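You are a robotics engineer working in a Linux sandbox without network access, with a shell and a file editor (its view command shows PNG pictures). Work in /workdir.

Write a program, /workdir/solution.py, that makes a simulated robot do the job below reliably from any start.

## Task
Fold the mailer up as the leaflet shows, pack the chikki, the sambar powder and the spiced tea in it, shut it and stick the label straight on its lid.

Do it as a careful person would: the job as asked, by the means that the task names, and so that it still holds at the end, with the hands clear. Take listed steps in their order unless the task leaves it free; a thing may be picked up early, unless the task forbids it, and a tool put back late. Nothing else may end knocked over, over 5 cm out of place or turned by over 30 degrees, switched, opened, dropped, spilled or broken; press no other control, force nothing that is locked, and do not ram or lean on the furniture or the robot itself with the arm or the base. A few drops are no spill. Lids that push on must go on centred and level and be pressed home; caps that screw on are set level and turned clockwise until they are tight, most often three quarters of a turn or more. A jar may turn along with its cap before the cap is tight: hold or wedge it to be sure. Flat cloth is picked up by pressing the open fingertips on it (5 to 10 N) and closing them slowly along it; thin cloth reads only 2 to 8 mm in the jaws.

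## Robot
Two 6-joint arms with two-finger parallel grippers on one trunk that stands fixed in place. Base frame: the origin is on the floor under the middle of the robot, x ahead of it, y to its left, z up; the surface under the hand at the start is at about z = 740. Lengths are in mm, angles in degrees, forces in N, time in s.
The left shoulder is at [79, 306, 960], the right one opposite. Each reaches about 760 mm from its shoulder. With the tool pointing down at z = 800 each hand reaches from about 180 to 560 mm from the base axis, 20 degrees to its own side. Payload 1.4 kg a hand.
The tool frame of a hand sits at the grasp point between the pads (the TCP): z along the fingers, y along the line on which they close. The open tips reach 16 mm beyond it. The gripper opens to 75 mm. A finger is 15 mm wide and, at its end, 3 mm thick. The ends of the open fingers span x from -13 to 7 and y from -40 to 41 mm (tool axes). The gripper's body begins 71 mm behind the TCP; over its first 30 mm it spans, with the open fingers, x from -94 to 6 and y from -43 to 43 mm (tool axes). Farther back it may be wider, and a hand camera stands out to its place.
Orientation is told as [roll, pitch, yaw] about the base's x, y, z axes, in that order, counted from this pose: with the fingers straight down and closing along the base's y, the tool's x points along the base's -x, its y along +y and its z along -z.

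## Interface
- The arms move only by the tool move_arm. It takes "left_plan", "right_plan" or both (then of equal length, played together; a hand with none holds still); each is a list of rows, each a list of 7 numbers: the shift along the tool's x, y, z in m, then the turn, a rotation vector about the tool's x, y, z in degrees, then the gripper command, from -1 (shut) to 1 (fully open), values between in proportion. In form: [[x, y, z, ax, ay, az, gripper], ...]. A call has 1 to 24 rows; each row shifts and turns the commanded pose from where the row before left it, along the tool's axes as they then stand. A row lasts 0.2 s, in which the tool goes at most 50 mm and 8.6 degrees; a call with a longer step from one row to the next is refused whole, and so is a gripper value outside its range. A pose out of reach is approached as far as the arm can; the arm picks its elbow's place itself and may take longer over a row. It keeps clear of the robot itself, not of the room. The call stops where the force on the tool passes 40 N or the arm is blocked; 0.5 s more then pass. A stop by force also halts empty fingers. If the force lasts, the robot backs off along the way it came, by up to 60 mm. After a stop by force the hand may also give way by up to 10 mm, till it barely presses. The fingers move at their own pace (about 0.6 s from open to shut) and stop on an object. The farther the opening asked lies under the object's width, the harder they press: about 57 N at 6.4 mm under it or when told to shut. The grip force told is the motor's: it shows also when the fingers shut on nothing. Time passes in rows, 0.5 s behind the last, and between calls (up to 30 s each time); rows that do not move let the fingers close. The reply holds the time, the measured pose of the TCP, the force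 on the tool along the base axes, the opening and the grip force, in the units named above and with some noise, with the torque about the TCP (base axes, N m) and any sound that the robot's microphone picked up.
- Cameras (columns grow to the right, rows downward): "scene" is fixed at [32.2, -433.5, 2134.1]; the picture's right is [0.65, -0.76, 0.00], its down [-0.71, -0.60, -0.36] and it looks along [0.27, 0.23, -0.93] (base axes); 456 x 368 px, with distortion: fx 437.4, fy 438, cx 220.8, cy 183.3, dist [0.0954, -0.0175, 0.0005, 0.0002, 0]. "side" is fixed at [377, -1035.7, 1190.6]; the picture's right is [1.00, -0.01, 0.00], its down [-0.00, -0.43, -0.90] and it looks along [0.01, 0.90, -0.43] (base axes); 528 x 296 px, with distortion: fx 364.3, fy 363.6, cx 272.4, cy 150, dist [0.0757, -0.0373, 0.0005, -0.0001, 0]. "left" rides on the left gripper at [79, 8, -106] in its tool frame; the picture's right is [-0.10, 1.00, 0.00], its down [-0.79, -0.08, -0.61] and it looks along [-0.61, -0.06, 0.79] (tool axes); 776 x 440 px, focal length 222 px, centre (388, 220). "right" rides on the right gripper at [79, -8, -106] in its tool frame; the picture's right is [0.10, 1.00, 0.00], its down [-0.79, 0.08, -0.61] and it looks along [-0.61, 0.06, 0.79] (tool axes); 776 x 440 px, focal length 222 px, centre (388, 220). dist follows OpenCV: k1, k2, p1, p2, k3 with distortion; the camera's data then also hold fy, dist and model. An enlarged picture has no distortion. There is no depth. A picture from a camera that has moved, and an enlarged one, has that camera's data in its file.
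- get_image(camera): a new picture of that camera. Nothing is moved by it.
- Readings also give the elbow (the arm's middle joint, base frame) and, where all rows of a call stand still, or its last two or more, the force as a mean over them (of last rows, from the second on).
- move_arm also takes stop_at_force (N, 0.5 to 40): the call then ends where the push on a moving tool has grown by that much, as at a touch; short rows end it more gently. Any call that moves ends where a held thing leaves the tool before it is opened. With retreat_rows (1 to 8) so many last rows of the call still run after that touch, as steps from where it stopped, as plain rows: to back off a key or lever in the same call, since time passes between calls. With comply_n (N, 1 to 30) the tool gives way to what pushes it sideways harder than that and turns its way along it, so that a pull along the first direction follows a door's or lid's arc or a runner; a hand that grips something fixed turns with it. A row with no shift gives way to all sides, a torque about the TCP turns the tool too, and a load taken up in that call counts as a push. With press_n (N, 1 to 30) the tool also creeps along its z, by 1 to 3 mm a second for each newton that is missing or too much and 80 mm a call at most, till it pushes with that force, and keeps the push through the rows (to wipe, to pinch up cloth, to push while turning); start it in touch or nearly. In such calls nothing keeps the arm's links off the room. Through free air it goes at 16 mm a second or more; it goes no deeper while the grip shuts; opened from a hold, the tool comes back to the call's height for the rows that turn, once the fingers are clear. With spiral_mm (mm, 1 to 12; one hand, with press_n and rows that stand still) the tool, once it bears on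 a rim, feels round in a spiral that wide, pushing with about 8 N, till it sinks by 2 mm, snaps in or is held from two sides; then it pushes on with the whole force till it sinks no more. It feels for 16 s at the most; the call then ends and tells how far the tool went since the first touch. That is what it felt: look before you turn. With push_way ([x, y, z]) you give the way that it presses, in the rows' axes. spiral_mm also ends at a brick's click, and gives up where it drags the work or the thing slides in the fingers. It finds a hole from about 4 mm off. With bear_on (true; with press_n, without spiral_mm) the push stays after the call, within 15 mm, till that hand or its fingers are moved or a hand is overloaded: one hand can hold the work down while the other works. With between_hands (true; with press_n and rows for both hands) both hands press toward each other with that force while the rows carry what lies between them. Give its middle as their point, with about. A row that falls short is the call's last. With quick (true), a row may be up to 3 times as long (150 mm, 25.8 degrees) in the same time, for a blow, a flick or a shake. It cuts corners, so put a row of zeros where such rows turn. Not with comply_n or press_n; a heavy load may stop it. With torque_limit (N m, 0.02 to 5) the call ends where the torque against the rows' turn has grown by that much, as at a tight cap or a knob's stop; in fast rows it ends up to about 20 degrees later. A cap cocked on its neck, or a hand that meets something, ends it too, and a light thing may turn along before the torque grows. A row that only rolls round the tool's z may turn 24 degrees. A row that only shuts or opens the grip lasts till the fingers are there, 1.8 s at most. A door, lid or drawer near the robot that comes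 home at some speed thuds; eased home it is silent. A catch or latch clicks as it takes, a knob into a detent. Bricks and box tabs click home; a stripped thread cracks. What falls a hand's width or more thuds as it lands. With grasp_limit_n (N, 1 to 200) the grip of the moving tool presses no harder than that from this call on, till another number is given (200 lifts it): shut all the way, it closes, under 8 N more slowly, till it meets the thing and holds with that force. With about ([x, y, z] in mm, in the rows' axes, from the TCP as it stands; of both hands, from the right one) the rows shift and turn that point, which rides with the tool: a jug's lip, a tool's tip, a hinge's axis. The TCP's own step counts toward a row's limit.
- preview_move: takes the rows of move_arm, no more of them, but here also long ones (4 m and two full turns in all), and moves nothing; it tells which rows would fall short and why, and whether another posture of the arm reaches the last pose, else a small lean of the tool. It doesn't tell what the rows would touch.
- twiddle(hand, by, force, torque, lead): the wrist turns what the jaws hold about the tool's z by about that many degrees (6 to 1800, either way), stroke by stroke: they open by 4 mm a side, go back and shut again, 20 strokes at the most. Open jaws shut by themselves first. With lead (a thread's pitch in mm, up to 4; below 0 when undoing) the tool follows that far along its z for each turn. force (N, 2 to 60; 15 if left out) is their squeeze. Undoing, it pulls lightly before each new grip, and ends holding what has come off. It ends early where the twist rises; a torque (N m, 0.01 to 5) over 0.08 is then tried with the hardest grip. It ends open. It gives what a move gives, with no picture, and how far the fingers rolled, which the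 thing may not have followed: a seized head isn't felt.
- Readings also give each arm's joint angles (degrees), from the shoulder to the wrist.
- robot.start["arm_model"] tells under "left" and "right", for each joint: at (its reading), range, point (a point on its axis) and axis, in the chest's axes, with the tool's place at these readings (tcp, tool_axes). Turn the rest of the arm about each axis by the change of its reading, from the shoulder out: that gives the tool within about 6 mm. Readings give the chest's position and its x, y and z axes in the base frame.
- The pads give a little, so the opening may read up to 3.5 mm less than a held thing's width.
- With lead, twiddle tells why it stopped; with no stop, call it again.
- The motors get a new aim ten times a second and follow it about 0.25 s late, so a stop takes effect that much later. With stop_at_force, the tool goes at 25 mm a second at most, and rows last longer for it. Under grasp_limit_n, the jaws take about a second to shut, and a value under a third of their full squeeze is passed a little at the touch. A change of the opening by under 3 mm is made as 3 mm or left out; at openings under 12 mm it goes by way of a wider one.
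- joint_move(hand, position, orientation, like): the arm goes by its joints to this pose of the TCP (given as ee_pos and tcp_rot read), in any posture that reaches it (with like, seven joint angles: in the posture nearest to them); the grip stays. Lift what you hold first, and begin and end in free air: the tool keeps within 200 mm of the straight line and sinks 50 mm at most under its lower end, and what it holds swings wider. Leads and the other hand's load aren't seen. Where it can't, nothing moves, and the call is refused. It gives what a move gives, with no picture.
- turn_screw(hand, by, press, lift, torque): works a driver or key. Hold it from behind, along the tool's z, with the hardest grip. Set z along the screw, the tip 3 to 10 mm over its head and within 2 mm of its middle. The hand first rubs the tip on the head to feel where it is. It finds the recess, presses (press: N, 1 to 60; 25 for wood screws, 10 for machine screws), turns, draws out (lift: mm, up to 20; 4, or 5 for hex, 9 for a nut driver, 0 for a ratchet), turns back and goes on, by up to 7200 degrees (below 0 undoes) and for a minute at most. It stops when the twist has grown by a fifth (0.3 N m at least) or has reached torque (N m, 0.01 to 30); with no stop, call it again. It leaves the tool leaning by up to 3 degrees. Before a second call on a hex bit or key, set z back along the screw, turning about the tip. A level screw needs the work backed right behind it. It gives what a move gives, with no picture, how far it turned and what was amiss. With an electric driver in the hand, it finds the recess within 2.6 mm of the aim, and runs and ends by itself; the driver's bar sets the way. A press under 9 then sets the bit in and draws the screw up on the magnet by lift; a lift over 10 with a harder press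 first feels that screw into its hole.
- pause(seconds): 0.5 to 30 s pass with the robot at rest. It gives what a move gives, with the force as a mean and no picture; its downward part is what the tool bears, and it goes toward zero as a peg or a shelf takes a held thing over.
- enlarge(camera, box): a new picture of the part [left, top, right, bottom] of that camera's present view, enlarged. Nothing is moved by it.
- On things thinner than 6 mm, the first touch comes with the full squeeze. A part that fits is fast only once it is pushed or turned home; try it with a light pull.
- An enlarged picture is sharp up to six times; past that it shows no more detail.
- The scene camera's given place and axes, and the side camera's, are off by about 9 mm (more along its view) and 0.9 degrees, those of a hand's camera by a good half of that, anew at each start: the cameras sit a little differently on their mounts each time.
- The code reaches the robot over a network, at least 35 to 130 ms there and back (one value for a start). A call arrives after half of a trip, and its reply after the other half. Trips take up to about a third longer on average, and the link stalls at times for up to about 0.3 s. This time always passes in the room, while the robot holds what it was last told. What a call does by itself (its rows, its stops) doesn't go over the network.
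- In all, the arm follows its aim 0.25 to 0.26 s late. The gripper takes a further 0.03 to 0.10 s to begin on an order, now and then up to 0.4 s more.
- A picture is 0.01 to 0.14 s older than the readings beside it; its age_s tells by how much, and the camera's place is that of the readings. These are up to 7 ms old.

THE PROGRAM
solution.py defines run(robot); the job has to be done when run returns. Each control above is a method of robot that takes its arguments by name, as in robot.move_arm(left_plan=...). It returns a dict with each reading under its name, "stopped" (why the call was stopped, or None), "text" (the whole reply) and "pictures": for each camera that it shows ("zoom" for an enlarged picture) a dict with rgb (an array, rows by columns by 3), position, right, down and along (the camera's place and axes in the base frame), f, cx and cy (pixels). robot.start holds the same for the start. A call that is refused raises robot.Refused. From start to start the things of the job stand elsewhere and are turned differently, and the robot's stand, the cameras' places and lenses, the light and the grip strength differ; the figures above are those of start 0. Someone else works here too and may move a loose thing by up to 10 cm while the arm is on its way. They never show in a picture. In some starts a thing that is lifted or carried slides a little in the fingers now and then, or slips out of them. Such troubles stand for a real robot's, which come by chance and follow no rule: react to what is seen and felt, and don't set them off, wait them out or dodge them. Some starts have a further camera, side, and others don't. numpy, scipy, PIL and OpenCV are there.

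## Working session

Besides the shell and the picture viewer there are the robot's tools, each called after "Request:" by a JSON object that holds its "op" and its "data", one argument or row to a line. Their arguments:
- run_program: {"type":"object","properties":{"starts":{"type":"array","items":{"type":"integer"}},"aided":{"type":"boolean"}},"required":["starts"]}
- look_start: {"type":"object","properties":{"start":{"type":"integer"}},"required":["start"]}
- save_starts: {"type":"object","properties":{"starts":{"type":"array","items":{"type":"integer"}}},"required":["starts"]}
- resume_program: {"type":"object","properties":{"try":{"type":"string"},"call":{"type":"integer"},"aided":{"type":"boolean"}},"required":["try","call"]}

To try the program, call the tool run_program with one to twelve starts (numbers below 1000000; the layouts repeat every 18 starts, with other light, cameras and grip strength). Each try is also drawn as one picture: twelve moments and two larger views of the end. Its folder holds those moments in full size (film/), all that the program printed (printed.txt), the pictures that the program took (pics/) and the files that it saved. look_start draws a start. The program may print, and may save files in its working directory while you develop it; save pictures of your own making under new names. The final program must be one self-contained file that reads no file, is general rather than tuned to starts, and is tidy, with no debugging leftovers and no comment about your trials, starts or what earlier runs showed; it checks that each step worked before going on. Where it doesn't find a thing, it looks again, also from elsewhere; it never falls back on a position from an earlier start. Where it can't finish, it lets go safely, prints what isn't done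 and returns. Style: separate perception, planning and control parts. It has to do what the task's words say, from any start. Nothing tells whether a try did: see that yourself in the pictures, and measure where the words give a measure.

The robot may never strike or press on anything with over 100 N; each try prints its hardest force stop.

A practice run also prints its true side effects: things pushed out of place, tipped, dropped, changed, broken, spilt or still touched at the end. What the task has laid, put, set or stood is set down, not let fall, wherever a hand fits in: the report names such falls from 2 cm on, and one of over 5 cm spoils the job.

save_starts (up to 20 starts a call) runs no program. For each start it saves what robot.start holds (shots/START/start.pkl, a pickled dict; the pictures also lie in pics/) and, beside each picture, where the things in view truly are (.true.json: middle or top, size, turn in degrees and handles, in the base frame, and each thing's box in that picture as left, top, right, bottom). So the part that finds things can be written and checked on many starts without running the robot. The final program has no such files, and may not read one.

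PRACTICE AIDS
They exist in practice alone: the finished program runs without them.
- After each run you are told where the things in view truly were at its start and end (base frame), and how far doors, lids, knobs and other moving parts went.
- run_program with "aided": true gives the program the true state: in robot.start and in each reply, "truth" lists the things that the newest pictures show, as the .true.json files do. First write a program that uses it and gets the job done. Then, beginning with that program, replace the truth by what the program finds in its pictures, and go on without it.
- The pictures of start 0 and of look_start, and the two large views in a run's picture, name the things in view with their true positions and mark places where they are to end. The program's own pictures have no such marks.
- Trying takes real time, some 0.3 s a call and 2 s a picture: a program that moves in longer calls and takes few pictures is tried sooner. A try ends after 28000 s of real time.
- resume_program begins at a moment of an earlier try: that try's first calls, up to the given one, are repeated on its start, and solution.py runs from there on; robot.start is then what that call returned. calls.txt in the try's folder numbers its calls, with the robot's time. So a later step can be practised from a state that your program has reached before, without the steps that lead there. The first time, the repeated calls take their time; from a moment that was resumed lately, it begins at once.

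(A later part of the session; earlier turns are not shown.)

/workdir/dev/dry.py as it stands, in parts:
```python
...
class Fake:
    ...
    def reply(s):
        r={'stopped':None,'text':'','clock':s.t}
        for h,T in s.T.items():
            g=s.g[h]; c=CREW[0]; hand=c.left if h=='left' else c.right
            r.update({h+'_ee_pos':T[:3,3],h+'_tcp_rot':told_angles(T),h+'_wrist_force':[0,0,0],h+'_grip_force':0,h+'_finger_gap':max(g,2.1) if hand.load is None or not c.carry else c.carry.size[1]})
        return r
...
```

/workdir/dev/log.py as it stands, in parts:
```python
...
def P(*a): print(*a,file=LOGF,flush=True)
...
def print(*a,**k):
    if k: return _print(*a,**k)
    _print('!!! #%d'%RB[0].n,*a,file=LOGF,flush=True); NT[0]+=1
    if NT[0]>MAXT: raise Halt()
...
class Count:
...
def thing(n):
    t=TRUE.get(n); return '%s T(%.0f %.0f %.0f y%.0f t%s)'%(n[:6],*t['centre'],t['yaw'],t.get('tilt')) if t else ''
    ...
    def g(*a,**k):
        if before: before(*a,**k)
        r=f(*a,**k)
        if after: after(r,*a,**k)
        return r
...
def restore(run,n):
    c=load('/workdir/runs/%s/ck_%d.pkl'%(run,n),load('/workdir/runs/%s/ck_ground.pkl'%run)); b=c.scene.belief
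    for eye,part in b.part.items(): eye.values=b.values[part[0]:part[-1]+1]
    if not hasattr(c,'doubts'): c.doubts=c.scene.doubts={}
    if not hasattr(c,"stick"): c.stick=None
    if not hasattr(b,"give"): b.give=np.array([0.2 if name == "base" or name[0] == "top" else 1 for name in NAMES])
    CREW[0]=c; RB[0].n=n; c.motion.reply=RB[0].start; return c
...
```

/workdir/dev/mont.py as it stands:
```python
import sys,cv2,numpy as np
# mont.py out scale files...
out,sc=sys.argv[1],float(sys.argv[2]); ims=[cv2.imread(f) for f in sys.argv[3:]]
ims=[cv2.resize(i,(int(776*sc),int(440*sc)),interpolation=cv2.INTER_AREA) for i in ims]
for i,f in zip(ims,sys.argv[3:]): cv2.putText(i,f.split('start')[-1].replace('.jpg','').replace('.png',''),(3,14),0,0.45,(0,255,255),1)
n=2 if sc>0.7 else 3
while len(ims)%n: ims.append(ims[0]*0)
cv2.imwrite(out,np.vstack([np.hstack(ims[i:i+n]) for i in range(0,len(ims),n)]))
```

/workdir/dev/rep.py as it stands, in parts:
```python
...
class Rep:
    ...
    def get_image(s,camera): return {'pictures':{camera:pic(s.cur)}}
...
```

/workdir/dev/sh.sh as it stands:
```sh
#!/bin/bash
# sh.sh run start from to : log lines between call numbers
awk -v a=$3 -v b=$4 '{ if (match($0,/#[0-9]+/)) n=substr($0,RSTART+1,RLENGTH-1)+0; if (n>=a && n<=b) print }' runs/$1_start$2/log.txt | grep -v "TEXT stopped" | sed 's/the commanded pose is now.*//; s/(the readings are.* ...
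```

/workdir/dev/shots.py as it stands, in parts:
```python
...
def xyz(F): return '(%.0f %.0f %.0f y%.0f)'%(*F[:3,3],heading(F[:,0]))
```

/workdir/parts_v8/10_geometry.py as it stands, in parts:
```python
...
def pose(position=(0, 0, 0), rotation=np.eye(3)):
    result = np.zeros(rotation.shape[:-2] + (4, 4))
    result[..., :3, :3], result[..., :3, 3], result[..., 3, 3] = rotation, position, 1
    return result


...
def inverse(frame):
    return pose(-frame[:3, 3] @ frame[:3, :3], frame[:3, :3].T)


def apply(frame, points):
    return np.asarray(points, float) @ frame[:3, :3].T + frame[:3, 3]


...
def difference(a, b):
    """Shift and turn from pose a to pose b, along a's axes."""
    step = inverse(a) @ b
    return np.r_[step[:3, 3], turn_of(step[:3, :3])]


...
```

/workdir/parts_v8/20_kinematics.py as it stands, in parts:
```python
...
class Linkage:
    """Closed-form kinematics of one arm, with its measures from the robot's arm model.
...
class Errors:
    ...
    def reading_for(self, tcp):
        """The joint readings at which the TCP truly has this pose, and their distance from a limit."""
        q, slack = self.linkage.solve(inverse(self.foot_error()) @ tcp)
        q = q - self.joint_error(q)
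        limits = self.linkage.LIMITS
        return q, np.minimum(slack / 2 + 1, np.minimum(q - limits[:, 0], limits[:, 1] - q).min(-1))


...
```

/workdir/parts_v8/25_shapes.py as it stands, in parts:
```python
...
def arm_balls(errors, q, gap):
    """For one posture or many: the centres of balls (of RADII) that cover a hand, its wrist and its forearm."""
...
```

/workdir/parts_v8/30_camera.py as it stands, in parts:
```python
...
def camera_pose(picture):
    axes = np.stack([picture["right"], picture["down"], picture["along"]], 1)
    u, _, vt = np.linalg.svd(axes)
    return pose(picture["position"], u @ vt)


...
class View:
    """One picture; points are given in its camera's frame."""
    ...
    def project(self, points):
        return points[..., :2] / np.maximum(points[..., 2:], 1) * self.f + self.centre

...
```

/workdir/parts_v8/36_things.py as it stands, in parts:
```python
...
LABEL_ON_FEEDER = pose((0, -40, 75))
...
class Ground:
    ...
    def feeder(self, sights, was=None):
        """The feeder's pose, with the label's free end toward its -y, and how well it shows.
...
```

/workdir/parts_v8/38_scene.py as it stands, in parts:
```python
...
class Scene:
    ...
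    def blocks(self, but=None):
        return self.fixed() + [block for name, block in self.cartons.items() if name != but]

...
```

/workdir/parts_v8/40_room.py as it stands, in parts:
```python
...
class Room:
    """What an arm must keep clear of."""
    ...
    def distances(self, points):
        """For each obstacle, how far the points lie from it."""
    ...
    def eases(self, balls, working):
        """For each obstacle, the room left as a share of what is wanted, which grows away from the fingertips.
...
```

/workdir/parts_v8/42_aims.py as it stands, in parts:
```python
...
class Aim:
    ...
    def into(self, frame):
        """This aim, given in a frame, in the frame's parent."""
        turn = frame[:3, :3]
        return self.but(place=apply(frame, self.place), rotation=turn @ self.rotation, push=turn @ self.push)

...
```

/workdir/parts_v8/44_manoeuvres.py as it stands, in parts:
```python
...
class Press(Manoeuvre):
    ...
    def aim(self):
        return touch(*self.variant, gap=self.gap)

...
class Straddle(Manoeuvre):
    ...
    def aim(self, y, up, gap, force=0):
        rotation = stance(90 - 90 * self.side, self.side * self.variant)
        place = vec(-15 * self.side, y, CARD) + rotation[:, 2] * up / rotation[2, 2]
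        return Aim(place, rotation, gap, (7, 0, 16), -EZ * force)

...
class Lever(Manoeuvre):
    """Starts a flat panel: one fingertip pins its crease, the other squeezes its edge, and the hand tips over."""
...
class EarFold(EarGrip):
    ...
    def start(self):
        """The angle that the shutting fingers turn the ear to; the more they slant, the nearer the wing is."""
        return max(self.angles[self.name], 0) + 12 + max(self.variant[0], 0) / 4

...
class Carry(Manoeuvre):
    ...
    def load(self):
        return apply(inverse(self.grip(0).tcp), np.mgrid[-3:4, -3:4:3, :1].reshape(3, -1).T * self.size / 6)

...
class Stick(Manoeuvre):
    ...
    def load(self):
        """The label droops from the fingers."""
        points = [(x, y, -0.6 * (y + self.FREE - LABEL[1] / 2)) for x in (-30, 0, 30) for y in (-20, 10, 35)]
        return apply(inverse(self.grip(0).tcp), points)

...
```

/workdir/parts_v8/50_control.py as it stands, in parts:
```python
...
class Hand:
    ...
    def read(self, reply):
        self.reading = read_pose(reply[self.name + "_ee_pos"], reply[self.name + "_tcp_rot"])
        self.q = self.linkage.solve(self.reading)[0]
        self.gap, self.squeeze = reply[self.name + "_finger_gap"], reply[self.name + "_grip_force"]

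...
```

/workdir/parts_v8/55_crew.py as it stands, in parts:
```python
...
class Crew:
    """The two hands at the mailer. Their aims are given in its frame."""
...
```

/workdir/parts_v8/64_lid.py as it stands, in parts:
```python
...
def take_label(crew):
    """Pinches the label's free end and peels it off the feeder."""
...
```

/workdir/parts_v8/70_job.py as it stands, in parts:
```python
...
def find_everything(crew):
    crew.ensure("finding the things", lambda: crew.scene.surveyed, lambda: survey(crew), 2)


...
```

```bash
cd /workdir && cat > /tmp/h.py <<'E'
exec(open('dev/shots.py').read())
print(Linkage.LIMITS.T)
for run,n,hn,v in (('093_start36',86,'right',(1,112,0)),('093_start43',110,'right',(1,112,0)),('093_start46',87,'right',(1,112,0)),('093_start42',99,'left',(1,112,0)),('093_start49',118,'left',(1,112,0)),('093_start44',76,'left',(-1,112,0)),('093_start53',103,'left',(-1,112,0)),('092_start29',126,'left',(-1,112,0))):
    c=restore(run,n); h=getattr(c,hn); l=Lever(h,c.angles,'back'); l.variant=v
    print(run,hn,v,xyz(c.frame))
    for t in (0,20,35,45):
        a=l.aim(t,l.span,l.span).into(c.frame); q,m=h.errors.reading_for(a.tcp)
        d=Room(c.frame,{**c.angles,'back':t},c.scene.blocks(),None,l.touched).eases(arm_balls(h.errors,q,a.gap),l.working)
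        d2=Room(c.frame,{**c.angles,'back':t},c.scene.blocks(),None,['table']).distances(arm_balls(h.errors,q,a.gap)[...,:3]) if 0 else {}
        print('   ',t,q,'%.0f'%m,{k:round(float(x),1) for k,x in d.items() if x<1.5})
E
python3 /tmp/h.py; sed -n 1,50p parts/25_shapes.py; sed -n 1,62p parts/40_room.py
```

```text
[[-140.  -88.    2.  -88.  -88. -118.]
 [ 140.  118.  175.   88.   88.  118.]]
093_start36 right (1, 112, 0) (385 -28 740 y-85)
    0 [ 27.2  59.8  65.5  54.5  -0.6 -67.2] 27 {}
    20 [ 30.4  43.2  98.1  20.1  -8.7 -64.8] 53 {}
    35 [ 33.3  37.2 116.1  -5.3 -15.9 -64.6] 53 {'front': 1.4}
    45 [ 35.4  36.7 125.7 -23.5 -21.1 -65.5] 49 {'base': 1.3, 'front': 1.3, ('front ear', 1): 1.4, ('outer', 1): 1.3}
093_start43 right (1, 112, 0) (373 28 739 y-82)
    0 [ 33.5  65.3  55.5  62.2   3.4 -66.7] 18 {}
    20 [ 37.   47.4  90.9  27.   -5.9 -64.3] 54 {}
    35 [ 40.2  41.1 109.2   2.1 -14.1 -64.2] 54 {'front': 1.4}
    45 [ 42.5  40.1 118.9 -15.5 -19.9 -65.2] 53 {'base': 1.3, 'front': 1.3, ('front ear', 1): 1.4, ('outer', 1): 1.3}
093_start46 right (1, 112, 0) (383 3 739 y-81)
    0 [ 30.3  64.8  56.3  61.3   2.3 -69.6] 19 {}
    20 [ 33.4  46.5  92.6  24.9  -5.7 -67.6] 50 {}
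    35 [ 36.2  40.  111.4  -1.  -12.8 -67.5] 50 {'front': 1.4}
    45 [ 38.1  39.1 121.4 -19.2 -17.8 -68.5] 50 {'base': 1.3, 'front': 1.4, ('front ear', 1): 1.5, ('outer', 1): 1.3}
093_start42 left (1, 112, 0) (364 82 739 y-93)
    0 [-10.1  46.1  92.9  42.2  -1.  -98.6] 19 {}
    20 [-11.3  31.9 120.    9.3   1.6 -99.6] 18 {}
    35 [ -12.5   27.4  137.1  -18.     4.1 -100. ] 18 {}
    45 [-13.4  29.1 146.5 -39.    6.  -99.8] 18 {('outer', -1): 1.3, ('top', -1): 1.5, ('inner', -1): 1.3}
093_start49 left (1, 112, 0) (438 129 738 y-94)
    0 [ -2.   62.6  61.   62.8   2.5 -87.9] 23 {}
    20 [ -1.8  44.2  97.8  24.6   2.3 -87.9] 30 {}
    35 [ -1.7  37.6 117.6  -3.7   2.  -87.9] 30 {}
    45 [ -1.6  37.2 128.1 -23.7   1.9 -88. ] 30 {('outer', -1): 1.3, ('inner', -1): 1.2}
093_start44 left (-1, 112, 0) (382 -24 740 y-70)
    0 [-29.7  53.5  78.2  48.8  -4.9  41.7] 39 {}
    20 [-36.5  43.3  97.6  28.   11.5  36. ] 60 {}
    35 [-42.2  40.2 108.1  14.   25.4  33.1] 63 {'front': 1.3, ('front ear', -1): 1.5}
    45 [-46.   40.4 113.3   4.8  35.2  32.1] 53 {'base': 1.3, 'front': 1.4, ('front ear', -1): 1.4, ('outer', -1): 1.3}
093_start53 left (-1, 112, 0) (357 110 740 y-79)
    0 [-16.6  42.6  99.1  38.2  -0.3  64.2] 50 {}
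    20 [-21.5  30.4 122.2  10.1   9.9  60.4] 53 {}
    35 [-26.2  26.7 136.5 -12.6  19.4  58.9] 38 {'front': 1.4}
    45 [-29.7  28.2 144.4 -29.9  26.4  59. ] 31 {'base': 1.3, 'front': 1.3, ('front ear', -1): 1.4, ('outer', -1): 1.3}
092_start29 left (-1, 112, 0) (364 56 741 y-88)
    0 [-24.2  49.2  85.5  43.    1.1  66.3] 45 {}
    20 [-28.4  35.6 111.4  13.   10.7  63. ] 55 {}
    35 [-32.3  30.9 127.  -10.5  19.5  62.1] 48 {'front': 1.4, ('outer', -1): 1.5}
    45 [-35.3  31.4 135.6 -27.9  25.9  62.7] 39 {'base': 1.1, 'front': 1.3, ('front ear', -1): 1.4, ('outer', -1): 1.1}
# ============================================================================
# The room that a hand takes up, as balls in its tool frame
# ============================================================================

def make_hand_balls():
    """Rows of x, y, z, radius and the side (0 for the body) that a ball moves to as the jaws open."""
    balls = []
    for back in (2, 6, 11, 17, 24, 32, 41, 51, 62):
        radius = np.interp(back, (0, 20, 40, 55, 68), (3, 9, 15, 20, 25)) / 2
        heel = np.interp(back, (0, 20, 40, 55, 68), (-8, -23, -45, -68, -95))
        for x in np.linspace(7 - radius, heel + radius, 2 + int((7 - heel) / (2.2 * radius + 3))):
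            balls += [(x, s * radius, 16 - back, radius, s) for s in SIDES]
    balls += [(x, y, -73, 13, 0) for x in (-7, -32, -57, -82) for y in (-37, -12, 12, 37)]
    balls += [(-44, 0, z, 33, 0) for z in (-105, -135, -165, -195)]
    balls += [(x, 0, z, 11, 0) for x, z in ((0, -125), (20, -128), (40, -131), (62, -131))]
    return np.array(balls + [(88, 0, -118, 22, 0)], float)


HAND_BALLS = make_hand_balls()
RADII = np.r_[HAND_BALLS[:, 3], 33, 33, 33, 42, 38, 36, 36, 36, 38, 45]
STOUT = RADII > 4


def hand_balls(gap):
    return HAND_BALLS[:, :3] + np.outer(HAND_BALLS[:, 4], EY) * gap / 2


def arm_balls(errors, q, gap):
    """For one posture or many: the centres of balls (of RADII) that cover a hand, its wrist and its forearm."""
    tcp, points, axes = errors.linkage.chain(q + errors.joint_error(q))
    elbow, knuckle, wrist, above = points[..., 2, :], points[..., 3, :], points[..., 4, :], axes[..., 4, :]
    links = [wrist + above * 35, wrist + above * 65, (wrist + knuckle) / 2 + above * 45]
    links += [knuckle + (elbow - knuckle) * part for part in (0, 0.15, 0.3, 0.45, 0.6, 0.8, 1)]
    hand = hand_balls(gap) @ np.swapaxes(tcp[..., :3, :3], -1, -2) + tcp[..., None, :3, 3]
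    return apply(errors.foot_error(), np.concatenate([hand, np.stack(links, -2)], -2))


def arm_distance(points, balls):
    """How far points lie from an arm in one posture or several; the slim ends of its fingers are left out."""
    centres, flat = balls[..., STOUT, :].reshape(-1, 3), points.reshape(-1, 3)
    least = np.full(len(flat), np.inf, np.float32)
    x, y, z = np.float32(flat.T)
    for (a, b, c), radius in zip(np.float32(centres), itertools.cycle(np.float32(RADII[STOUT]))):
        np.minimum(least, np.sqrt((x - a) ** 2 + (y - b) ** 2 + (z - c) ** 2) - radius, out=least)
    return least.reshape(points.shape[:-1])


def arm_gap(a, b):
    return (arm_distance(a, b) - RADII).min()

# ============================================================================
# Planning: free room and routes through it
# ============================================================================

def outline_maps():
    """For each panel, how far each point of the flat blank's plane lies outside it."""
    coarse = BLANK.map[2::4, 2::4]
    return np.array([cv2.distanceTransform(np.pad(np.uint8(coarse != index), 60, constant_values=1), cv2.DIST_L2, 5)
                     for index in range(len(NAMES))])


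OUTLINE_MAPS = outline_maps()


class Block:
    """An upright box that stands on the table."""

    def __init__(self, frame, size):
        """frame: at the middle of its foot."""
        self.frame, self.size = frame, np.array(size, float)

    def distance(self, points):
        local = apply(inverse(self.frame), points) - EZ * self.size[2] / 2
        beyond = np.abs(local) - self.size / 2
        return np.linalg.norm(np.maximum(beyond, 0), axis=-1) + np.minimum(beyond.max(-1), 0)


ROBOT_BODY = [Block(pose((0, 0, 0)), (326, 830, 852)), Block(pose((0, 0, 0)), (90, 90, 2000))]


class Room:
    """What an arm must keep clear of."""

    def __init__(self, frame, angles, blocks=(), other_arm=None, touched=()):
        self.table, self.blocks, self.other_arm = frame[2, 3], list(blocks), other_arm
        self.frames, self.touched = frame @ all_placed(angles), touched

    def distances(self, points):
        """For each obstacle, how far the points lie from it."""
        found = {"table": points[..., 2] - self.table}
        for name, frame, outside in zip(NAMES, self.frames, OUTLINE_MAPS):
            flat = apply(inverse(frame), points)
            cell = (flat[..., :2] - BLANK.CORNER + 60).clip(0, vec(*outside.shape[::-1]) - 1).astype(int)
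            found[name] = np.hypot(outside[cell[..., 1], cell[..., 0]], flat[..., 2] - CARD / 2) - CARD / 2
        found["robot"] = np.minimum(*(block.distance(points) for block in ROBOT_BODY)) - 10
        found["robot"][..., -4:] = 1000
        for index, block in enumerate(self.blocks):
            found["thing", index] = block.distance(points)
        if self.other_arm is not None:
            found["other arm"] = arm_distance(points, self.other_arm) - 5
        return found

    def gap(self, balls):
        return min((distance - RADII).min() for name, distance in self.distances(balls).items()
                   if name not in self.touched)

    def eases(self, balls, working):
        """For each obstacle, the room left as a share of what is wanted, which grows away from the fingertips.

        So many mm of the fingers' ends may meet what is to be touched.
        """
```

```bash
cd /workdir && python3 - <<'E'
import re,glob,collections
S=collections.defaultdict(list)
for f in sorted(glob.glob('runs/09[123]_start*/log.txt')):
    t=open(f).read()
    for m in re.finditer(r'== #(\d+) t\d+ cpu\d+ start_panel (\S+)\n(.*?)(?=\n== #\d+ t\d+ cpu\d+ (?:start_panel|fold_|survey))',t,re.S):
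        b=m.group(3); ch=re.search(r'choose Lever (\w) (\S+) \((-?1),(\d+),(-?\d+)',b)
        if not ch: continue
        b=b[ch.start():]; gos=re.findall(r'go \w .*?F \[(.*?)\] g([\d.]+)',b.split('look')[1] if b.count('look')>1 else b)
        if len(gos)<3: continue
        S[m.group(2),ch.group(1),ch.group(3),ch.group(5)].append(('B' if 'blocked' in b else 'L' if 'left the' in b else '')+gos[-3][1][:2]+"'"*((len(gos)-6)//4))
for k in sorted(S): print(k,' '.join(S[k]))
E
sed -n '/^class Manoeuvre/,/^class Press/p' parts/42_aims.py parts/44*.py | head -75; grep -n "def best_of" -A8 parts/4*.py
```

```text
('back', 'L', '-1', '0') 55' 55 44 55 56 55 55' 55 42'' 43 55 55 55 43' 55 55 55 55'
('back', 'L', '-1', '15') 55
('back', 'L', '1', '0') B55' B54 B46' B53
('back', 'R', '-1', '0') L54
('back', 'R', '1', '0') B46'' B55' L55 B45 B55 56 L55 B55 B45' B55 B46 B55 54
('front', 'L', '-1', '0') 57 59
('front', 'L', '1', '0') 57 59' 57 58 59 57' 58 59 56 57 59 58 44 59 59 58 58 59 56
('front', 'L', '1', '15') 55 58
('front', 'R', '-1', '0') 56
('front', 'R', '1', '-15') 58
('i+', 'L', '-1', '0') B50
('i+', 'L', '-1', '15') B53 B52 B52
('i+', 'L', '1', '15') B52 B52
('i+', 'R', '1', '0') 56 56 57 57 57 57 57 57 57
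('i+', 'R', '1', '15') 57 56 56 55 56 56 55 56 56
('i-', 'L', '-1', '0') 56 57 57 57 56 57 57 57 57 56 57 57 56 56 56 56 57 57 57 56 57 56 57
('i-', 'L', '-1', '15') 56
class Manoeuvre:
    """What one hand does, in the mailer's frame. It has variants, of which the one with most room is chosen."""

    touched, working = (), 30  # what the fingers may meet, and with how many mm of their ends
    leeway, changes = 60, [{}]  # of a hold: how far the hand draws back from it, and the shapes that it lasts through

    def __init__(self, hand, angles):
        """angles: the mailer's crease angles, which looks may keep up to date."""
        self.hand, self.side, self.angles = hand, -hand.sign, angles
        self.variant = self.table = None

    def variants(self):
        raise NotImplementedError

    def stages(self):
        """Telling moments of the present variant: each an aim, and the crease angles that have changed by then."""
        raise NotImplementedError

    def cost(self):
        """How much of its room the present variant is worth less than the best liked."""
        return 0.0

    def tabulate(self):
        variants, costs, groups = list(self.variants()), [], {}
        for index, self.variant in enumerate(variants):
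            costs.append(self.cost())
            for aim, changes in self.stages():
                groups.setdefault((4 * round(aim.gap / 4), *changes.items()), []).append((index, aim.tcp))
        groups = [(gap, {**self.angles, **dict(changes)}, *map(np.array, zip(*rows)))
                  for (gap, *changes), rows in groups.items()]
        return variants, np.array(costs), groups

    def rate(self, frame, blocks, other_arm=None):
        """The variants, their costs and their eases: 1 is ample, under 0.25 may brush, under 0 is out of reach."""
        self.table = variants, costs, groups = self.table or self.tabulate()
        eases, postures = np.full(len(variants), 1.3), []
        for _, _, indices, tcps in groups:
            q, margin = self.hand.errors.reading_for(frame @ tcps)
            np.minimum.at(eases, indices, (margin - 3) / 11)
            postures.append(q)
        for (gap, angles, indices, _), q in zip(groups, postures):
            hopeful = eases[indices] > min(-0.7, eases.max() - 0.01)
            if hopeful.any():
                room = Room(frame, angles, blocks, other_arm, self.touched)
                found = room.eases(arm_balls(self.hand.errors, q[hopeful], gap), self.working)
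                np.minimum.at(eases, indices[hopeful], np.min(list(found.values()), 0))
        return variants, costs, eases

    def choose(self, frame, blocks, other_arm=None):
        """Takes the best variant and tells its ease."""
        variants, costs, eases = self.rate(frame, blocks, other_arm)
        best = (eases - costs * step(eases, 0, 0.5)).argmax()
        self.variant = variants[best]
        return eases[best]

    def sweep(self, frame):
        """The balls of the arm at each stage."""
        return np.array([self.hand.balls_at(aim.into(frame)) for aim, _ in self.stages()])

    def shapes(self):
        """The first, the middle and the last of the shapes that the mailer goes through."""
        changes = [changes for _, changes in self.stages()]
        return [changes[0], changes[len(changes) // 2], changes[-1]]


def roomiest(hand, aims, rooms):
    """The first of some aims at which an arm has ample room, or else the one at which it has most."""
    return max(aims, key=lambda aim: min(45, *(room.gap(hand.balls_at(aim)) for room in rooms)))


def best_of(manoeuvres, frame, blocks):
    """Of manoeuvres with the same end, the ease of the one with most room, and that one."""
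    return max(((each.choose(frame, blocks) - each.cost() / 2, each) for each in manoeuvres), key=first)


parts/42_aims.py:160:def best_of(manoeuvres, frame, blocks):
parts/42_aims.py-161-    """Of manoeuvres with the same end, the ease of the one with most room, and that one."""
parts/42_aims.py-162-    return max(((each.choose(frame, blocks) - each.cost() / 2, each) for each in manoeuvres), key=first)
```

```bash
cd /workdir && W=175 dev/sh.sh 093 41 404 424 | tail -22; echo; W=175 dev/sh.sh 093 42 262 286 | tail -32; echo;  W=175 dev/sh.sh 093 46 510 522
```

```text
 find True spiced tea BOX spiced T(350 18 776 y178 t0)
== #407 t799 cpu77 fold_on_lid LidRaise Press 
 choose LidRaise L 1.30 ((-120,180),-20,-1,0,0) 
 choose Press R 1.30 ([95.5 -40. 66.],t0>-180,c40) 
 #409 look R True q0.64/216 d [-1.6 -0.6 0.5] E(356 7 -91) T(349 1 -93 t0) 
 #410 go R [95.5 -40. 74.] e [1.9 -2.5 0.2] trim [-1.5 2. -0.2] F [-1.2 0.5 0.7] g0.0 
 #411 go R [95.5 -40. 66.] e [1.3 -2.5 0.7] trim [-1.5 2. -0.2] F [-1.3 -0.8 17.1] g0.0 
 #413 look L True q0.76/126 d [0.4 0. -0.7] E(357 7 -91) T(349 1 -93 t0) 
 #414 go L [-152.2 82.6 131.3] e [-1.8 -1.4 -1.5] trim [1.5 1.1 1.2] F [-2.4 3.9 -1.] g34.2 
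 #415 go L [-119.6 81.6 118.5] e [-0. 0.4 -0.6] trim [1.5 0.9 1.5] F [-1.3 3.1 -1.] g34.2 
 #416 go L [-119.6 81.6 118.5] e [0.5 -0.5 -0.] trim [1.5 0.9 1.5] F [0.4 2. -0.3] g2.0/57 
 #416 grip 2.0
 #417 go L [-119.7 57.1 122.6] e [0.4 -1.1 0.6] trim [1.4 1.3 1.3] F [0.2 1. -1.] g2.0/58 
 #418 go L [-119.7 56. 122.5] e [0.3 -1.2 0.8] trim [1.3 1.6 1.1] F [0.7 -1.2 0.7] g2.0/57 
 #419 go L [-119.7 56.1 122.5] e [-0.1 -0.6 -0.2] trim [1.3 1.8 1.1] F [0.6 -1.7 0.] g2.0/57 
 #421 go L [-119.6 38.8 118.8] e [-0.5 -0.7 0.7] trim [1.3 1.8 1.1] F [-3.2 -0.9 3.8] g2.0/57 
 #423 go L [-156.8 46.6 135.7] e [-0.3 1.9 0.9] trim [1.3 1.8 1.1] F [0. -0.4 -1.9] g34.2 
 #424 look L True q0.76/172 d [-1.1 -2. 0.3] E(357 7 -92) T(349 1 -92 t0) lid=4/-25
 -> E(357 7 -92) T(349 1 -92 t0) front=91/89 back=90/89 lid=4/-25 fe+=90/90 be+=90/90 o+=90/90 t+=85/89 i+=95/90 fe-=90/90 be-=90/90 w-=15/9 o-=90/90 t-=85/80 i-=95/99
GUARD E(357 7 -92) T(349 1 -92 t0) front=91/89 back=90/89 lid=4/-25 fe+=90/90 be+=90/90 o+=90/90 t+=85/89 i+=95/90 fe-=90/90 be-=90/90 w-=15/9 o-=90/90 t-=85/80 i-=95/99
HALT
END #424 t832 cpu80 E(357 7 -92) T(349 1 -92 t0) front=91/89 back=90/89 lid=4/-25 fe+=90/90 be+=90/90 o+=90/90 t+=85/89 i+=95/90 fe-=90/90 be-=90/90 w-=15/9 o-=90/90 t-=85/80 

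 #262 go L [-57.6 4.1 40.4] e [1.5 2.2 -0.5] trim [3.7 1.3 1.8] F [0.8 -0.5 -1.1] g0.0 
 choose EarGrip L 0.48 (20,-1) 1.7w- 0.5w- 0.5robot
 #264 look L True q0.63/338 d [1.8 1.6 -0.6] E(349 140 -58) T(351 134 -59 t0) 
 #265 go L [-97.8 43.6 81.6] e [-4.1 -5. -3.8] trim [3.2 4. 3.] F [-0.3 1.1 0.3] g22.0 
 #266 go L [-97.2 39.6 51.8] e [-2.2 -1.5 -0.1] trim [4.4 4.7 3.1] F [-1.4 1.2 1.8] g22.0 
 #267 go L [-97.2 39.6 51.8] e [0.3 0.5 0.8] trim [4.4 4.7 3.1] F [-1.6 -1.1 0.8] g2.0/55 be-=87
 #267 grip 2.0
 #268 go L [-97.2 19.9 38.7] e [0.6 2.4 -0.5] trim [4.4 4.7 3.1] F [0.5 1.5 8.3] g2.0/55 back=87
 #270 look R True q0.75/296 d [0.6 -8.6 0.3] E(351 141 -56) T(356 135 -58 t0) 
 #271 go R [188.5 -8. 76.9] e [1.4 0.3 -0.2] trim [-1.1 -0.3 0.2] F [-2.1 -6.4 0.8] g60.0 o+=38
 #272 go R [105.5 -8. 111.2] e [-2.8 -2.5 -2.3] trim [0.3 1. 1.3] F [1.3 3.4 -0.2] g60.0 fe+=86 o+=80 t+=3 i+=21 be+=88
 #273 go R [75.7 -8. 103.6] e [0.6 -1.2 -1.8] trim [-0. 1.6 2.2] F [1.4 -2.6 -0.2] g60.0 fe+=90 o+=90 t+=7 i+=29 be+=90
 #274 go R [55.1 -8. 87.3] e [5.2 -1. -2.1] trim [-2.6 2.1 3.3] F [2.3 -3.9 2.1] g60.0 fe+=92 t+=28 i+=44
 #275 go R [50.8 -8. 70.9] e [-3. 0.8 2.5] trim [-1.1 1.7 2.] F [1.5 -4.6 2.9] g60.0 fe+=94 t+=44
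 #276 go R [52.3 -8. 54.2] e [1.3 0.6 0.6] trim [-1.1 1.7 1.7] F [0.8 -1.9 3.8] g48.5 fe+=96 t+=58 i+=56
 #277 go R [58.1 -8. 39.1] e [-0.3 0.8 1.4] trim [-1.1 1.7 1.] F [1.6 -4.6 4.6] g41.5 fe+=93 t+=51 i+=82
 #278 go R [68.4 -8. 27.3] e [-1.2 1.3 9.7] trim [-1.1 1.7 1.] F [2.1 -4.4 6.] g31.5 fe+=91 t+=45 i+=100
 #279 go R [78. -8. 21.5] e [0.5 2.7 16.] trim [-1.1 1.7 1.] F [0.2 1.7 7.5] g22.2/28 t+=42 i+=113
 #280 go R [94.8 -8. 22.6] e [-0.2 3.3 14.3] trim [-1.1 1.7 1.] F [1. -2. 1.7] g9.0/48 t+=52 i+=125
== #280 t557 cpu58 draw_tabs_in R 
 #281 go R [94.8 -6.3 35.9] e [-2.6 2.3 2.8] trim [-1.1 1.7 1.] F [0.4 -7. 0.5] g17.5/9 t+=44 i+=118
 #282 go R [94.8 -6.3 35.9] e [-2.4 1.6 2.1] trim [-1.1 1.7 1.] F [0.5 -1.2 4.2] g16.5/5 i+=120
 #283 go R [94.8 -6.3 35.9] e [-3. -2.7 -10.1] trim [-1.1 1.7 1.] F [0.3 0.4 6.3] g16.2/3 t+=47 i+=122
 #285 go R [94.8 -33.7 116.1] e [0.6 1.2 1.] trim [-1.1 1.7 1.] F [0.9 -2.6 -0.2] g35.2 fe+=80 t+=28 i+=71
 #286 look R True q0.79/323 d [0.7 1.3 -0.] E(351 141 -57) T(354 135 -59 t0) fe+=87/80 be+=72/90 o+=48/90 t+=44/28 i+=57/71
 -> E(351 141 -57) T(354 135 -59 t0) front=81/78 back=88/88 lid=-27/-26 flap=-4/-4 fe+=87/80 be+=72/90 w+=9/10 o+=48/90 t+=44/28 i+=57/71 fe-=84/84 be-=86/87 i-=18/16
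 -> E(351 141 -57) T(354 135 -59 t0) front=81/78 back=88/88 lid=-27/-26 flap=-4/-4 fe+=87/80 be+=72/90 w+=9/10 o+=48/90 t+=44/28 i+=57/71 fe-=84/84 be-=86/87 i-=18/16
GUARD E(351 141 -57) T(354 135 -59 t0) front=81/78 back=88/88 lid=-27/-26 flap=-4/-4 fe+=87/80 be+=72/90 w+=9/10 o+=48/90 t+=44/28 i+=57/71 fe-=84/84 be-=86/87 i-=18/16
HALT
END #286 t568 cpu59 E(351 141 -57) T(354 135 -59 t0) front=81/78 back=88/88 lid=-27/-26 flap=-4/-4 fe+=87/80 be+=72/90 w+=9/10 o+=48/90 t+=44/28 i+=57/71 fe-=84/84 be-=86/87 i

 #511 look R None q0.00/0 d [0. 0. 0.] E(370 5 -90) T(370 5 -90 t0) 
 label 0.95 (545 -317 -75) label T(545 -311 815 y-74 t0)
 #512 go R [335.6 122.1 91.3] e [1.8 -0.6 -3.1] trim [-1.4 0.5 2.5] F [1.1 -1.2 2.1] g25.6 i+=95
 #513 go R [330.3 141.8 77.] e [-0.4 2.1 1.5] trim [-1.1 -1.2 1.3] F [-0.9 -2. 2.1] g25.6 
 #514 go R [330.3 141.8 77.] e [1.1 3.6 8.9] trim [-1.1 -1.2 1.3] F [-0.1 -0.7 1.9] g0.0 
 #515 go R [327.2 153.4 147.] e [-1.1 0.9 2.8] trim [-1.1 -1.2 1.3] F [1.1 -0.4 -0.7] g0.0 
 -> label T(569 -307 816 y-80 t1)
== #515 t1013 cpu100 lay_label Stick
 choose Press L 1.30 ([10. 28. 66.],t15>-180,c159) 
 #517 look R True q0.74/206 d [-2.1 -2.4 0.5] E(372 4 -90) T(370 5 -90 t0) 
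 #518 go R [10. -7.5 136.] e [-0.7 -2.2 -1.2] trim [0.5 1.8 0.9] F [2.2 -1.6 1.2] g0.0 back=91
 #519 go R [10. -7.5 130.] e [0.9 0.4 -0.9] trim [-0.2 1.5 1.7] F [-0.2 0.1 -0.1] g0.0 
 #520 go R [10. -11.6 120.] e [0.9 0.6 0.2] trim [-0.7 1.2 1.5] F [0.9 0.4 1.8] g0.0 
 #521 go R [10. -19. 111.] e [1.6 1. -1.1] trim [-1.5 0.7 2.1] F [0.3 0.4 1.1] g0.0 
 #522 go R [10. -26.6 98.] e [0.6 0.1 -1.4] trim [-1.8 0.6 2.8] F [-0.3 0.1 1.1] g0.0 
```

```bash
cd /workdir && for f in runs/09[23]_start*/log.txt; do if grep -q "take_label" $f; then echo -n "${f:5:11} "; grep -A12 -m1 "take_label" $f | grep "label 0\|go " | head -5 | sed 's/trim.*F/F/; s/  */ /g; s/\[ /[/g; s/#[0-9]* go//; s/label//g' | awk 'NR==1{printf "%s",$0} NR==3||NR==4{sub(/\[[^]]*\]/,""); printf " |%s",$0} END{print ""}' | cut -c1-190; fi; done; grep -o "#[0-9]* go.*front=[0-9]*\|== #.*\|-> E.* front=[0-9/]*" runs/093_start42/log.txt | sed 's/go.*front/front/; s/t[0-9]* cpu[0-9]*//; s/-> E.*front/=>front/' | tr '\n' ' ' | sed 's/.*fold_back/fold_back/' | cut -c1-1300; python3 dev/mont.py viz/a.png 0.9 runs/093_start46/look_0511_r.jpg runs/093_start46/look_0517_r.jpg
```

```text
092_start21   0.80 (561 -357 -82)  T(561 -347 815 y-82 t0) |  R  e [-0.7 0.6 1.7] F [-0. -2.8 2.8] g25.7  |  R  e [2.1 5. 11.2] F [-1.1 -2.5 2.9] g0.3/51 
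092_start24   0.63 (422 -297 -81)  T(417 -302 815 y-82 t0) |  R  e [-0.7 1. 0.8] F [-0.9 -3.1 2.6] g26.5  |  R  e [0.4 0.5 -4.5] F [1.2 1.3 -1.1] g0.2/52 
092_start29   0.85 (513 -191 -98)  T(531 -184 815 y-98 t0) |  R  e [-1. 0.6 -0.7] F [0.9 -2.1 0.7] g26.5  |  R  e [-0.6 3.9 11.5] F [0.1 -1.3 2.8] g0.2/54 
092_start30   0.87 (549 -209 -100)  T(530 -211 818 y-99 t0) |  R  e [1.2 -0.1 -0.3] F [0.9 -1.9 2.5] g26.2  |  R  e [-0.2 1.8 7. ] F [1.4 -2.2 3.3] g0.3/49 
092_start32   0.73 (411 -242 -109)  T(422 -241 815 y-110 t0) |  R  e [-1. 0.4 -1.2] F [0.2 -0.7 1.1] g26.2  |  R  e [-1.2 3.2 13.3] F [-1.4 -2.6 5.1] g0.2/58 
092_start33   0.81 (698 -177 -106)  T(679 -191 815 y-108 t0) |  R  e [0.7 -0.5 -0.2] F [0.8 -6.4 2.4] g25.8  |  R  e [0.2 2.2 12.3] F [-0.8 -1.4 2.3] g0.2/53 
092_start34   0.75 (487 -239 -92)  T(495 -246 815 y-94 t0) |  R  e [-0.4 -0.4 -0.2] F [-0.3 -1.4 0.7] g26.0  |  R  e [-3.3 6.9 10.6] F [-1.3 -0.5 3.1] g0.3/59 
092_start35   0.10 (521 -120 143)  T(502 -132 815 y-121 t0)
093_start38   0.96 (536 -231 -70)  T(540 -245 815 y-72 t0) |  R  e [-0.3 1.9 0.7] F [1.8 -1.6 1.8] g25.8  |  R  e [-0.5 5.3 10.3] F [1. -1.2 3.6] g0.0 
093_start40   0.99 (545 -248 -81)  T(558 -235 815 y-80 t0) |  R  e [-0.8 3.8 2.3] F [1. -3.8 1.5] g25.7  |  R  e [-0.8 6.7 14. ] F [-0.7 0.1 -0.4] g5.8/0 
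093_start46   0.95 (545 -317 -75)  T(545 -311 815 y-74 t0) |  R  e [-0.4 2.1 1.5] F [-0.9 -2. 2.1] g25.6  |  R  e [1.1 3.6 8.9] F [-0.1 -0.7 1.9] g0.0 
093_start49   0.89 (665 -234 -95)  T(672 -215 815 y-94 t0) |  R  e [-0.2 0.2 0.9] F [0.1 -2.3 1.1] g25.9  |  R  e [-0.9 5.8 10.3] F [0. -1.5 1.1] g0.1/50 
093_start50   0.98 (411 -242 -109)  T(422 -241 815 y-110 t0) |  R  e [-0.8 1.2 0.8] F [1.4 -2.9 2.7] g25.6  |  R  e [-1.7 2.5 11.2] F [-0.4 -2.5 4.8] g0.2/44 
093_start53   0.97 (500 -128 -120)  T(502 -132 815 y-121 t0) |  R  e [0.6 0.1 -0.1] F [-2. -0.1 0.7] g25.9  |  R  e [2.3 2.2 12.2] F [1.2 -1.4 3.2] g0.4/38 
fold_back #124 front=89 #125 front=95 #127 front=99 #130 front=94 #132 front=90 #134 front=93 #139 front=90 =>front=87/90 == #153  pick_up sambar powder  #154 front=88 == #160  set_down == #166  drag Straddle  #173 front=89 #175 front=88 =>front=84/88 == #176  fold_ear R fe+ #185 front=85 =>front=88/85 == #190  fold_ear R be+ =>front=87/85 == #201  fold_ear L fe- =>front=85/86 == #216  fold_ear L be- =>front=87/86 == #231  raise_side R == #231  drag Straddle  #239 front=89 =>front=86/88 #255 front=85 #256 front=78 =>front=84/78 == #261  roll_side R == #280  draw_tabs_in R    =>front=81/78 =>front=81/78 
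```

View /workdir/viz/a.png

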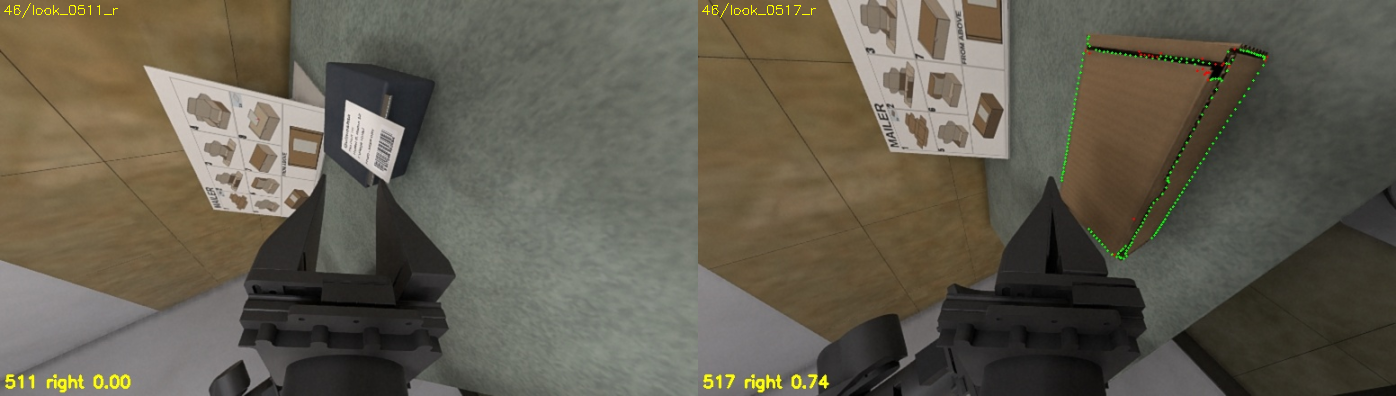

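```bash
cd /workdir && W=150 dev/sh.sh 093 42 245 260 | grep "go R\|->"; for f in runs/09[23]_start*/log.txt; do echo -n "${f:14:2}:"; grep -B1 "== .* roll_side" $f | grep -o "front=[0-9]*/[0-9]*" | sed 's/front=//' | tr '\n' ' '; done; echo; sed -n '/^class Scoop/,/^class WallGrip/p' parts/44_manoeuvres.py | head -95
cat > dev/x_go.py <<'E'
GUARD=False
def _run(robot):
    crew=Crew(robot); find_everything(crew); crew.scene.label_margin=0
    g=Crew.go
    def go(c,h,*a,**k):
        r=g(c,h,*a,**k); n=RB[0].n; P(c.motion.reply['text'][:0])
        cv2.imwrite('own_%d.jpg'%n,robot.get_image(camera=h.name)['pictures'][h.name]['rgb'][...,::-1])
        if 'side' in robot.start['pictures']:
            p=robot.start['pictures']['side']; v=View(p); x,y=v.project(apply(inverse(camera_pose(p)),(c.scene.feeder@LABEL_ON_FEEDER@pose((0,-40,0)))[:3,3]))
            cv2.imwrite('side_%d.jpg'%n,robot.enlarge(camera='side',box=[int(x-44),int(y-30),int(x+44),int(y+20)])['pictures']['zoom']['rgb'][...,::-1])
        P('      cmd-reading',difference(h.reading,h.command),thing('label')); return r
    Crew.go=go
    take_label(crew)
E
./build.sh dev/log.py dev/x_go.py; python3 - <<'E'
import pickle
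for s in (46,49,50,53,38,40): print(s,list(pickle.load(open(f'/workdir/runs/093_start{s}/start.pkl','rb'))['pictures']))
E
```

```text
 #250 go R [245. 0. 12.] e [2.5 0.3 0.3] trim [-2. -0.2 -0.3] F [2. 3.6 -0.3] g30.0 
 #251 go R [240. 0. 6.] e [-1.3 0.2 1.] trim [-1.2 -0.4 -0.8] F [3.9 4. -2.] g30.0 
 #252 go R [218. 0. 6.] e [-5.5 -2.6 -0.1] trim [-1.2 -0.4 -0.8] F [1.1 3.7 -1.7] g30.0 
 #253 go R [204.6 -0. 41.3] e [-0.8 -1.1 -2.8] trim [-1.2 -0.4 -0.8] F [1.3 1.8 -0.9] g7.0 o+=8 t+=3 i+=22
 #254 go R [203.8 0. 48.3] e [-1.6 -1.4 -4.4] trim [-1.2 -0.4 -0.8] F [0.5 1.8 -0.7] g2.0/55 o+=10 t+=5 i+=25
 #255 go R [187.2 0. 76.5] e [0.4 -2. -7.6] trim [-1.4 0.6 3.] F [2.1 3.9 -2.] g2.0/55 front=85 o+=23
 #256 go R [141.3 0. 110.4] e [0.2 0.7 -2.] trim [-1.5 0.3 4.] F [-0.3 5.2 -2.4] g2.0/55 fe+=80 front=78 o+=58 t+=3 i+=20
 #257 go R [82.8 0. 117.9] e [3.3 -0.7 -0.1] trim [-3.2 0.6 4.] F [-0.8 2.9 -2.2] g2.0/55 fe+=88 o+=85 be+=87
 #259 go R [159.5 0. 102.] e [-1.9 -1.7 0.3] trim [-3.2 0.6 4.] F [0.5 1.5 0.1] g2.0/55 fe+=78 o+=54 t+=0 i+=15 be+=70
 #260 go R [176.3 0. 143.7] e [-2. 2.5 2.8] trim [-3.2 0.6 4.] F [-1.1 -3.3 -1.7] g25.0 fe+=74 o+=45
19:88/84 89/85 88/85 21:88/85 91/88 24:88/86 91/88 25:26:90/87 91/88 27:90/87 91/88 29:86/82 91/88 30:89/86 91/88 32:90/87 91/88 33:88/85 91/88 34:87/84 91/88 35:87/84 91/88 36:37:88/85 91/88 38:86/83 91/88 40:87/84 91/88 41:85/82 91/88 42:84/78 43:44:89/86 91/88 46:87/85 91/88 49:87/84 91/88 50:86/83 91/88 53:87/84 91/88 
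class Scoop(Manoeuvre):
    """Raises an outer side wall: a finger slides under the started strip, and the jaws take it up by its end."""

    WAY, END = [(12, 28), (30, 24), (60, 20), (90, 18)], (52, 16)  # the outer crease, and the two others together

    def __init__(self, hand, angles):
        super().__init__(hand, angles)
        self.touched = strip(self.side) + ["table"]

    def variants(self):
        return range(-20, 25, 5)

    def under(self, x, z):
        rotation = stance(-90, 0, self.variant)
        rotation = rot(EY * self.side * 52) @ rotation
        return Aim((self.side * x, 0, z), rotation, 30, (0, np.sign(rotation[0, 1] * self.side) * 18, 16))

    def now(self):
        return {name: self.angles[name] for name in strip(self.side)}

    def shape(self, outer, rest):
        return strip_shape(self.side, outer, rest, 14)

    def aim(self, shape, gap=0, out=0):
        rotation = rot(EY * self.side * (90 - sum(shape.values()))) @ stance(-90, 0, self.variant)
        return Aim(apply(placed(("inner", self.side), shape), (self.side * (217 + out), 0, CARD / 2)), rotation, gap)

    def stages(self):
        shapes = [self.shape(*each) for each in self.WAY]
        return [(self.under(x, 4), {}) for x in (245, 220)] + [(self.aim(each, 3), each) for each in shapes]


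class Roll(Manoeuvre):
    """Rolls an inner wall over the ears and down into the box, between one finger within and one without."""

    working = 80
    # how far the two inner creases are bent together, the hand's lean, the outer wall's angle
    WAY = [(40, 35, 70), (55, 32, 80), (73, 27, 87), (93, 22, 87), (113, 14, 87), (132, 6, 88), (151, 0, 89),
           (165, 0, 90), (180, 0, 90)]

    def __init__(self, hand, angles):
        super().__init__(hand, angles)
        self.touched = strip(self.side) + ears(self.side)

    def variants(self):
        return range(-10, 25, 5)

    def cost(self):
        return abs(self.variant - 10) / 100

    def aim(self, rest, lean, outer, load=1.0, off=0):
        side, shape = self.side, strip_shape(self.side, outer, rest)
        inner, rotation = placed(("inner", side), shape), rot(EY * side * lean) @ stance(-90, 0, self.variant)
        tip, finger, gap = apply(inner, (side * 214, -8, -off)), -np.sign(rotation[0, 1] * side), 60
        if rest > 83:
            top, across = apply(placed(("outer", side), shape), (side * 161.2, -8, 0)), -finger * rotation[:, 1]
            gap = max((top - tip) @ across, (side * 99.7 - tip[0]) / across[0]) + np.interp(rest, (83, 113), (10, 0))
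            gap = np.clip(gap + off / 2, 0, 72)
        push = inner[:3, 2] * moment(rest / 2, 112) / 46 * (np.interp(rest, (93, 132), (1, 0)), 1, 1)
        push -= (side * np.interp(rest, (55, 93, 132), (0, 1.5, 0)), 0, np.interp(rest, (93, 132, 165), (0, 2, 0)))
        return Aim(tip, rotation, gap, (0, finger * (gap / 2 + np.interp(rest, (65, 123), (3.5, 0))), 16), push * load)

    def now(self):
        outer, top, inner = (self.angles[name] for name in strip(self.side))
        return min(top + inner, 145), outer

    def lean(self, rest, outer):
        """A wall that has sprung out after rolling is hooked, and needs more lean till it stands again."""
        return min(np.interp(rest, *np.array([(20, 38, 0)] + self.WAY).T[:2]) + (87 - outer) * step(rest, 50, 80), 50)

    def ready(self, off):
        rest, outer = self.now()
        return self.aim(rest, self.lean(rest, outer), outer, 0, off)

    def way(self):
        rest, outer = self.now()
        upright = [(rest - 6, self.lean(rest, each), each, 0) for each in np.linspace(outer, 89, 5)[1:]]
        return upright * bool(rest > 60) + [each for each in self.WAY if each[0] > rest + 5]

    def stages(self):
        """The back wall is held upright meanwhile."""
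        way = [(self.aim(*each), {**strip_shape(self.side, each[2], each[0]), "back": 91}) for each in self.way()]
        return [(self.ready(0), {})] + way


# ============================================================================
# Planning: the manoeuvres that close the lid
# ============================================================================

class LidFold(Manoeuvre):
    """Folds a wing or the flap, pinched by its faces; the lid is swayed to where the arm has room."""

    working = 100

    def __init__(self, hand, angles, name):
46 ['scene', 'right', 'left', 'side']
49 ['scene', 'right', 'left', 'side']
50 ['scene', 'right', 'left', 'side']
53 ['scene', 'right', 'left', 'side']
38 ['scene', 'right', 'left', 'side']
40 ['scene', 'right', 'left', 'side']
```

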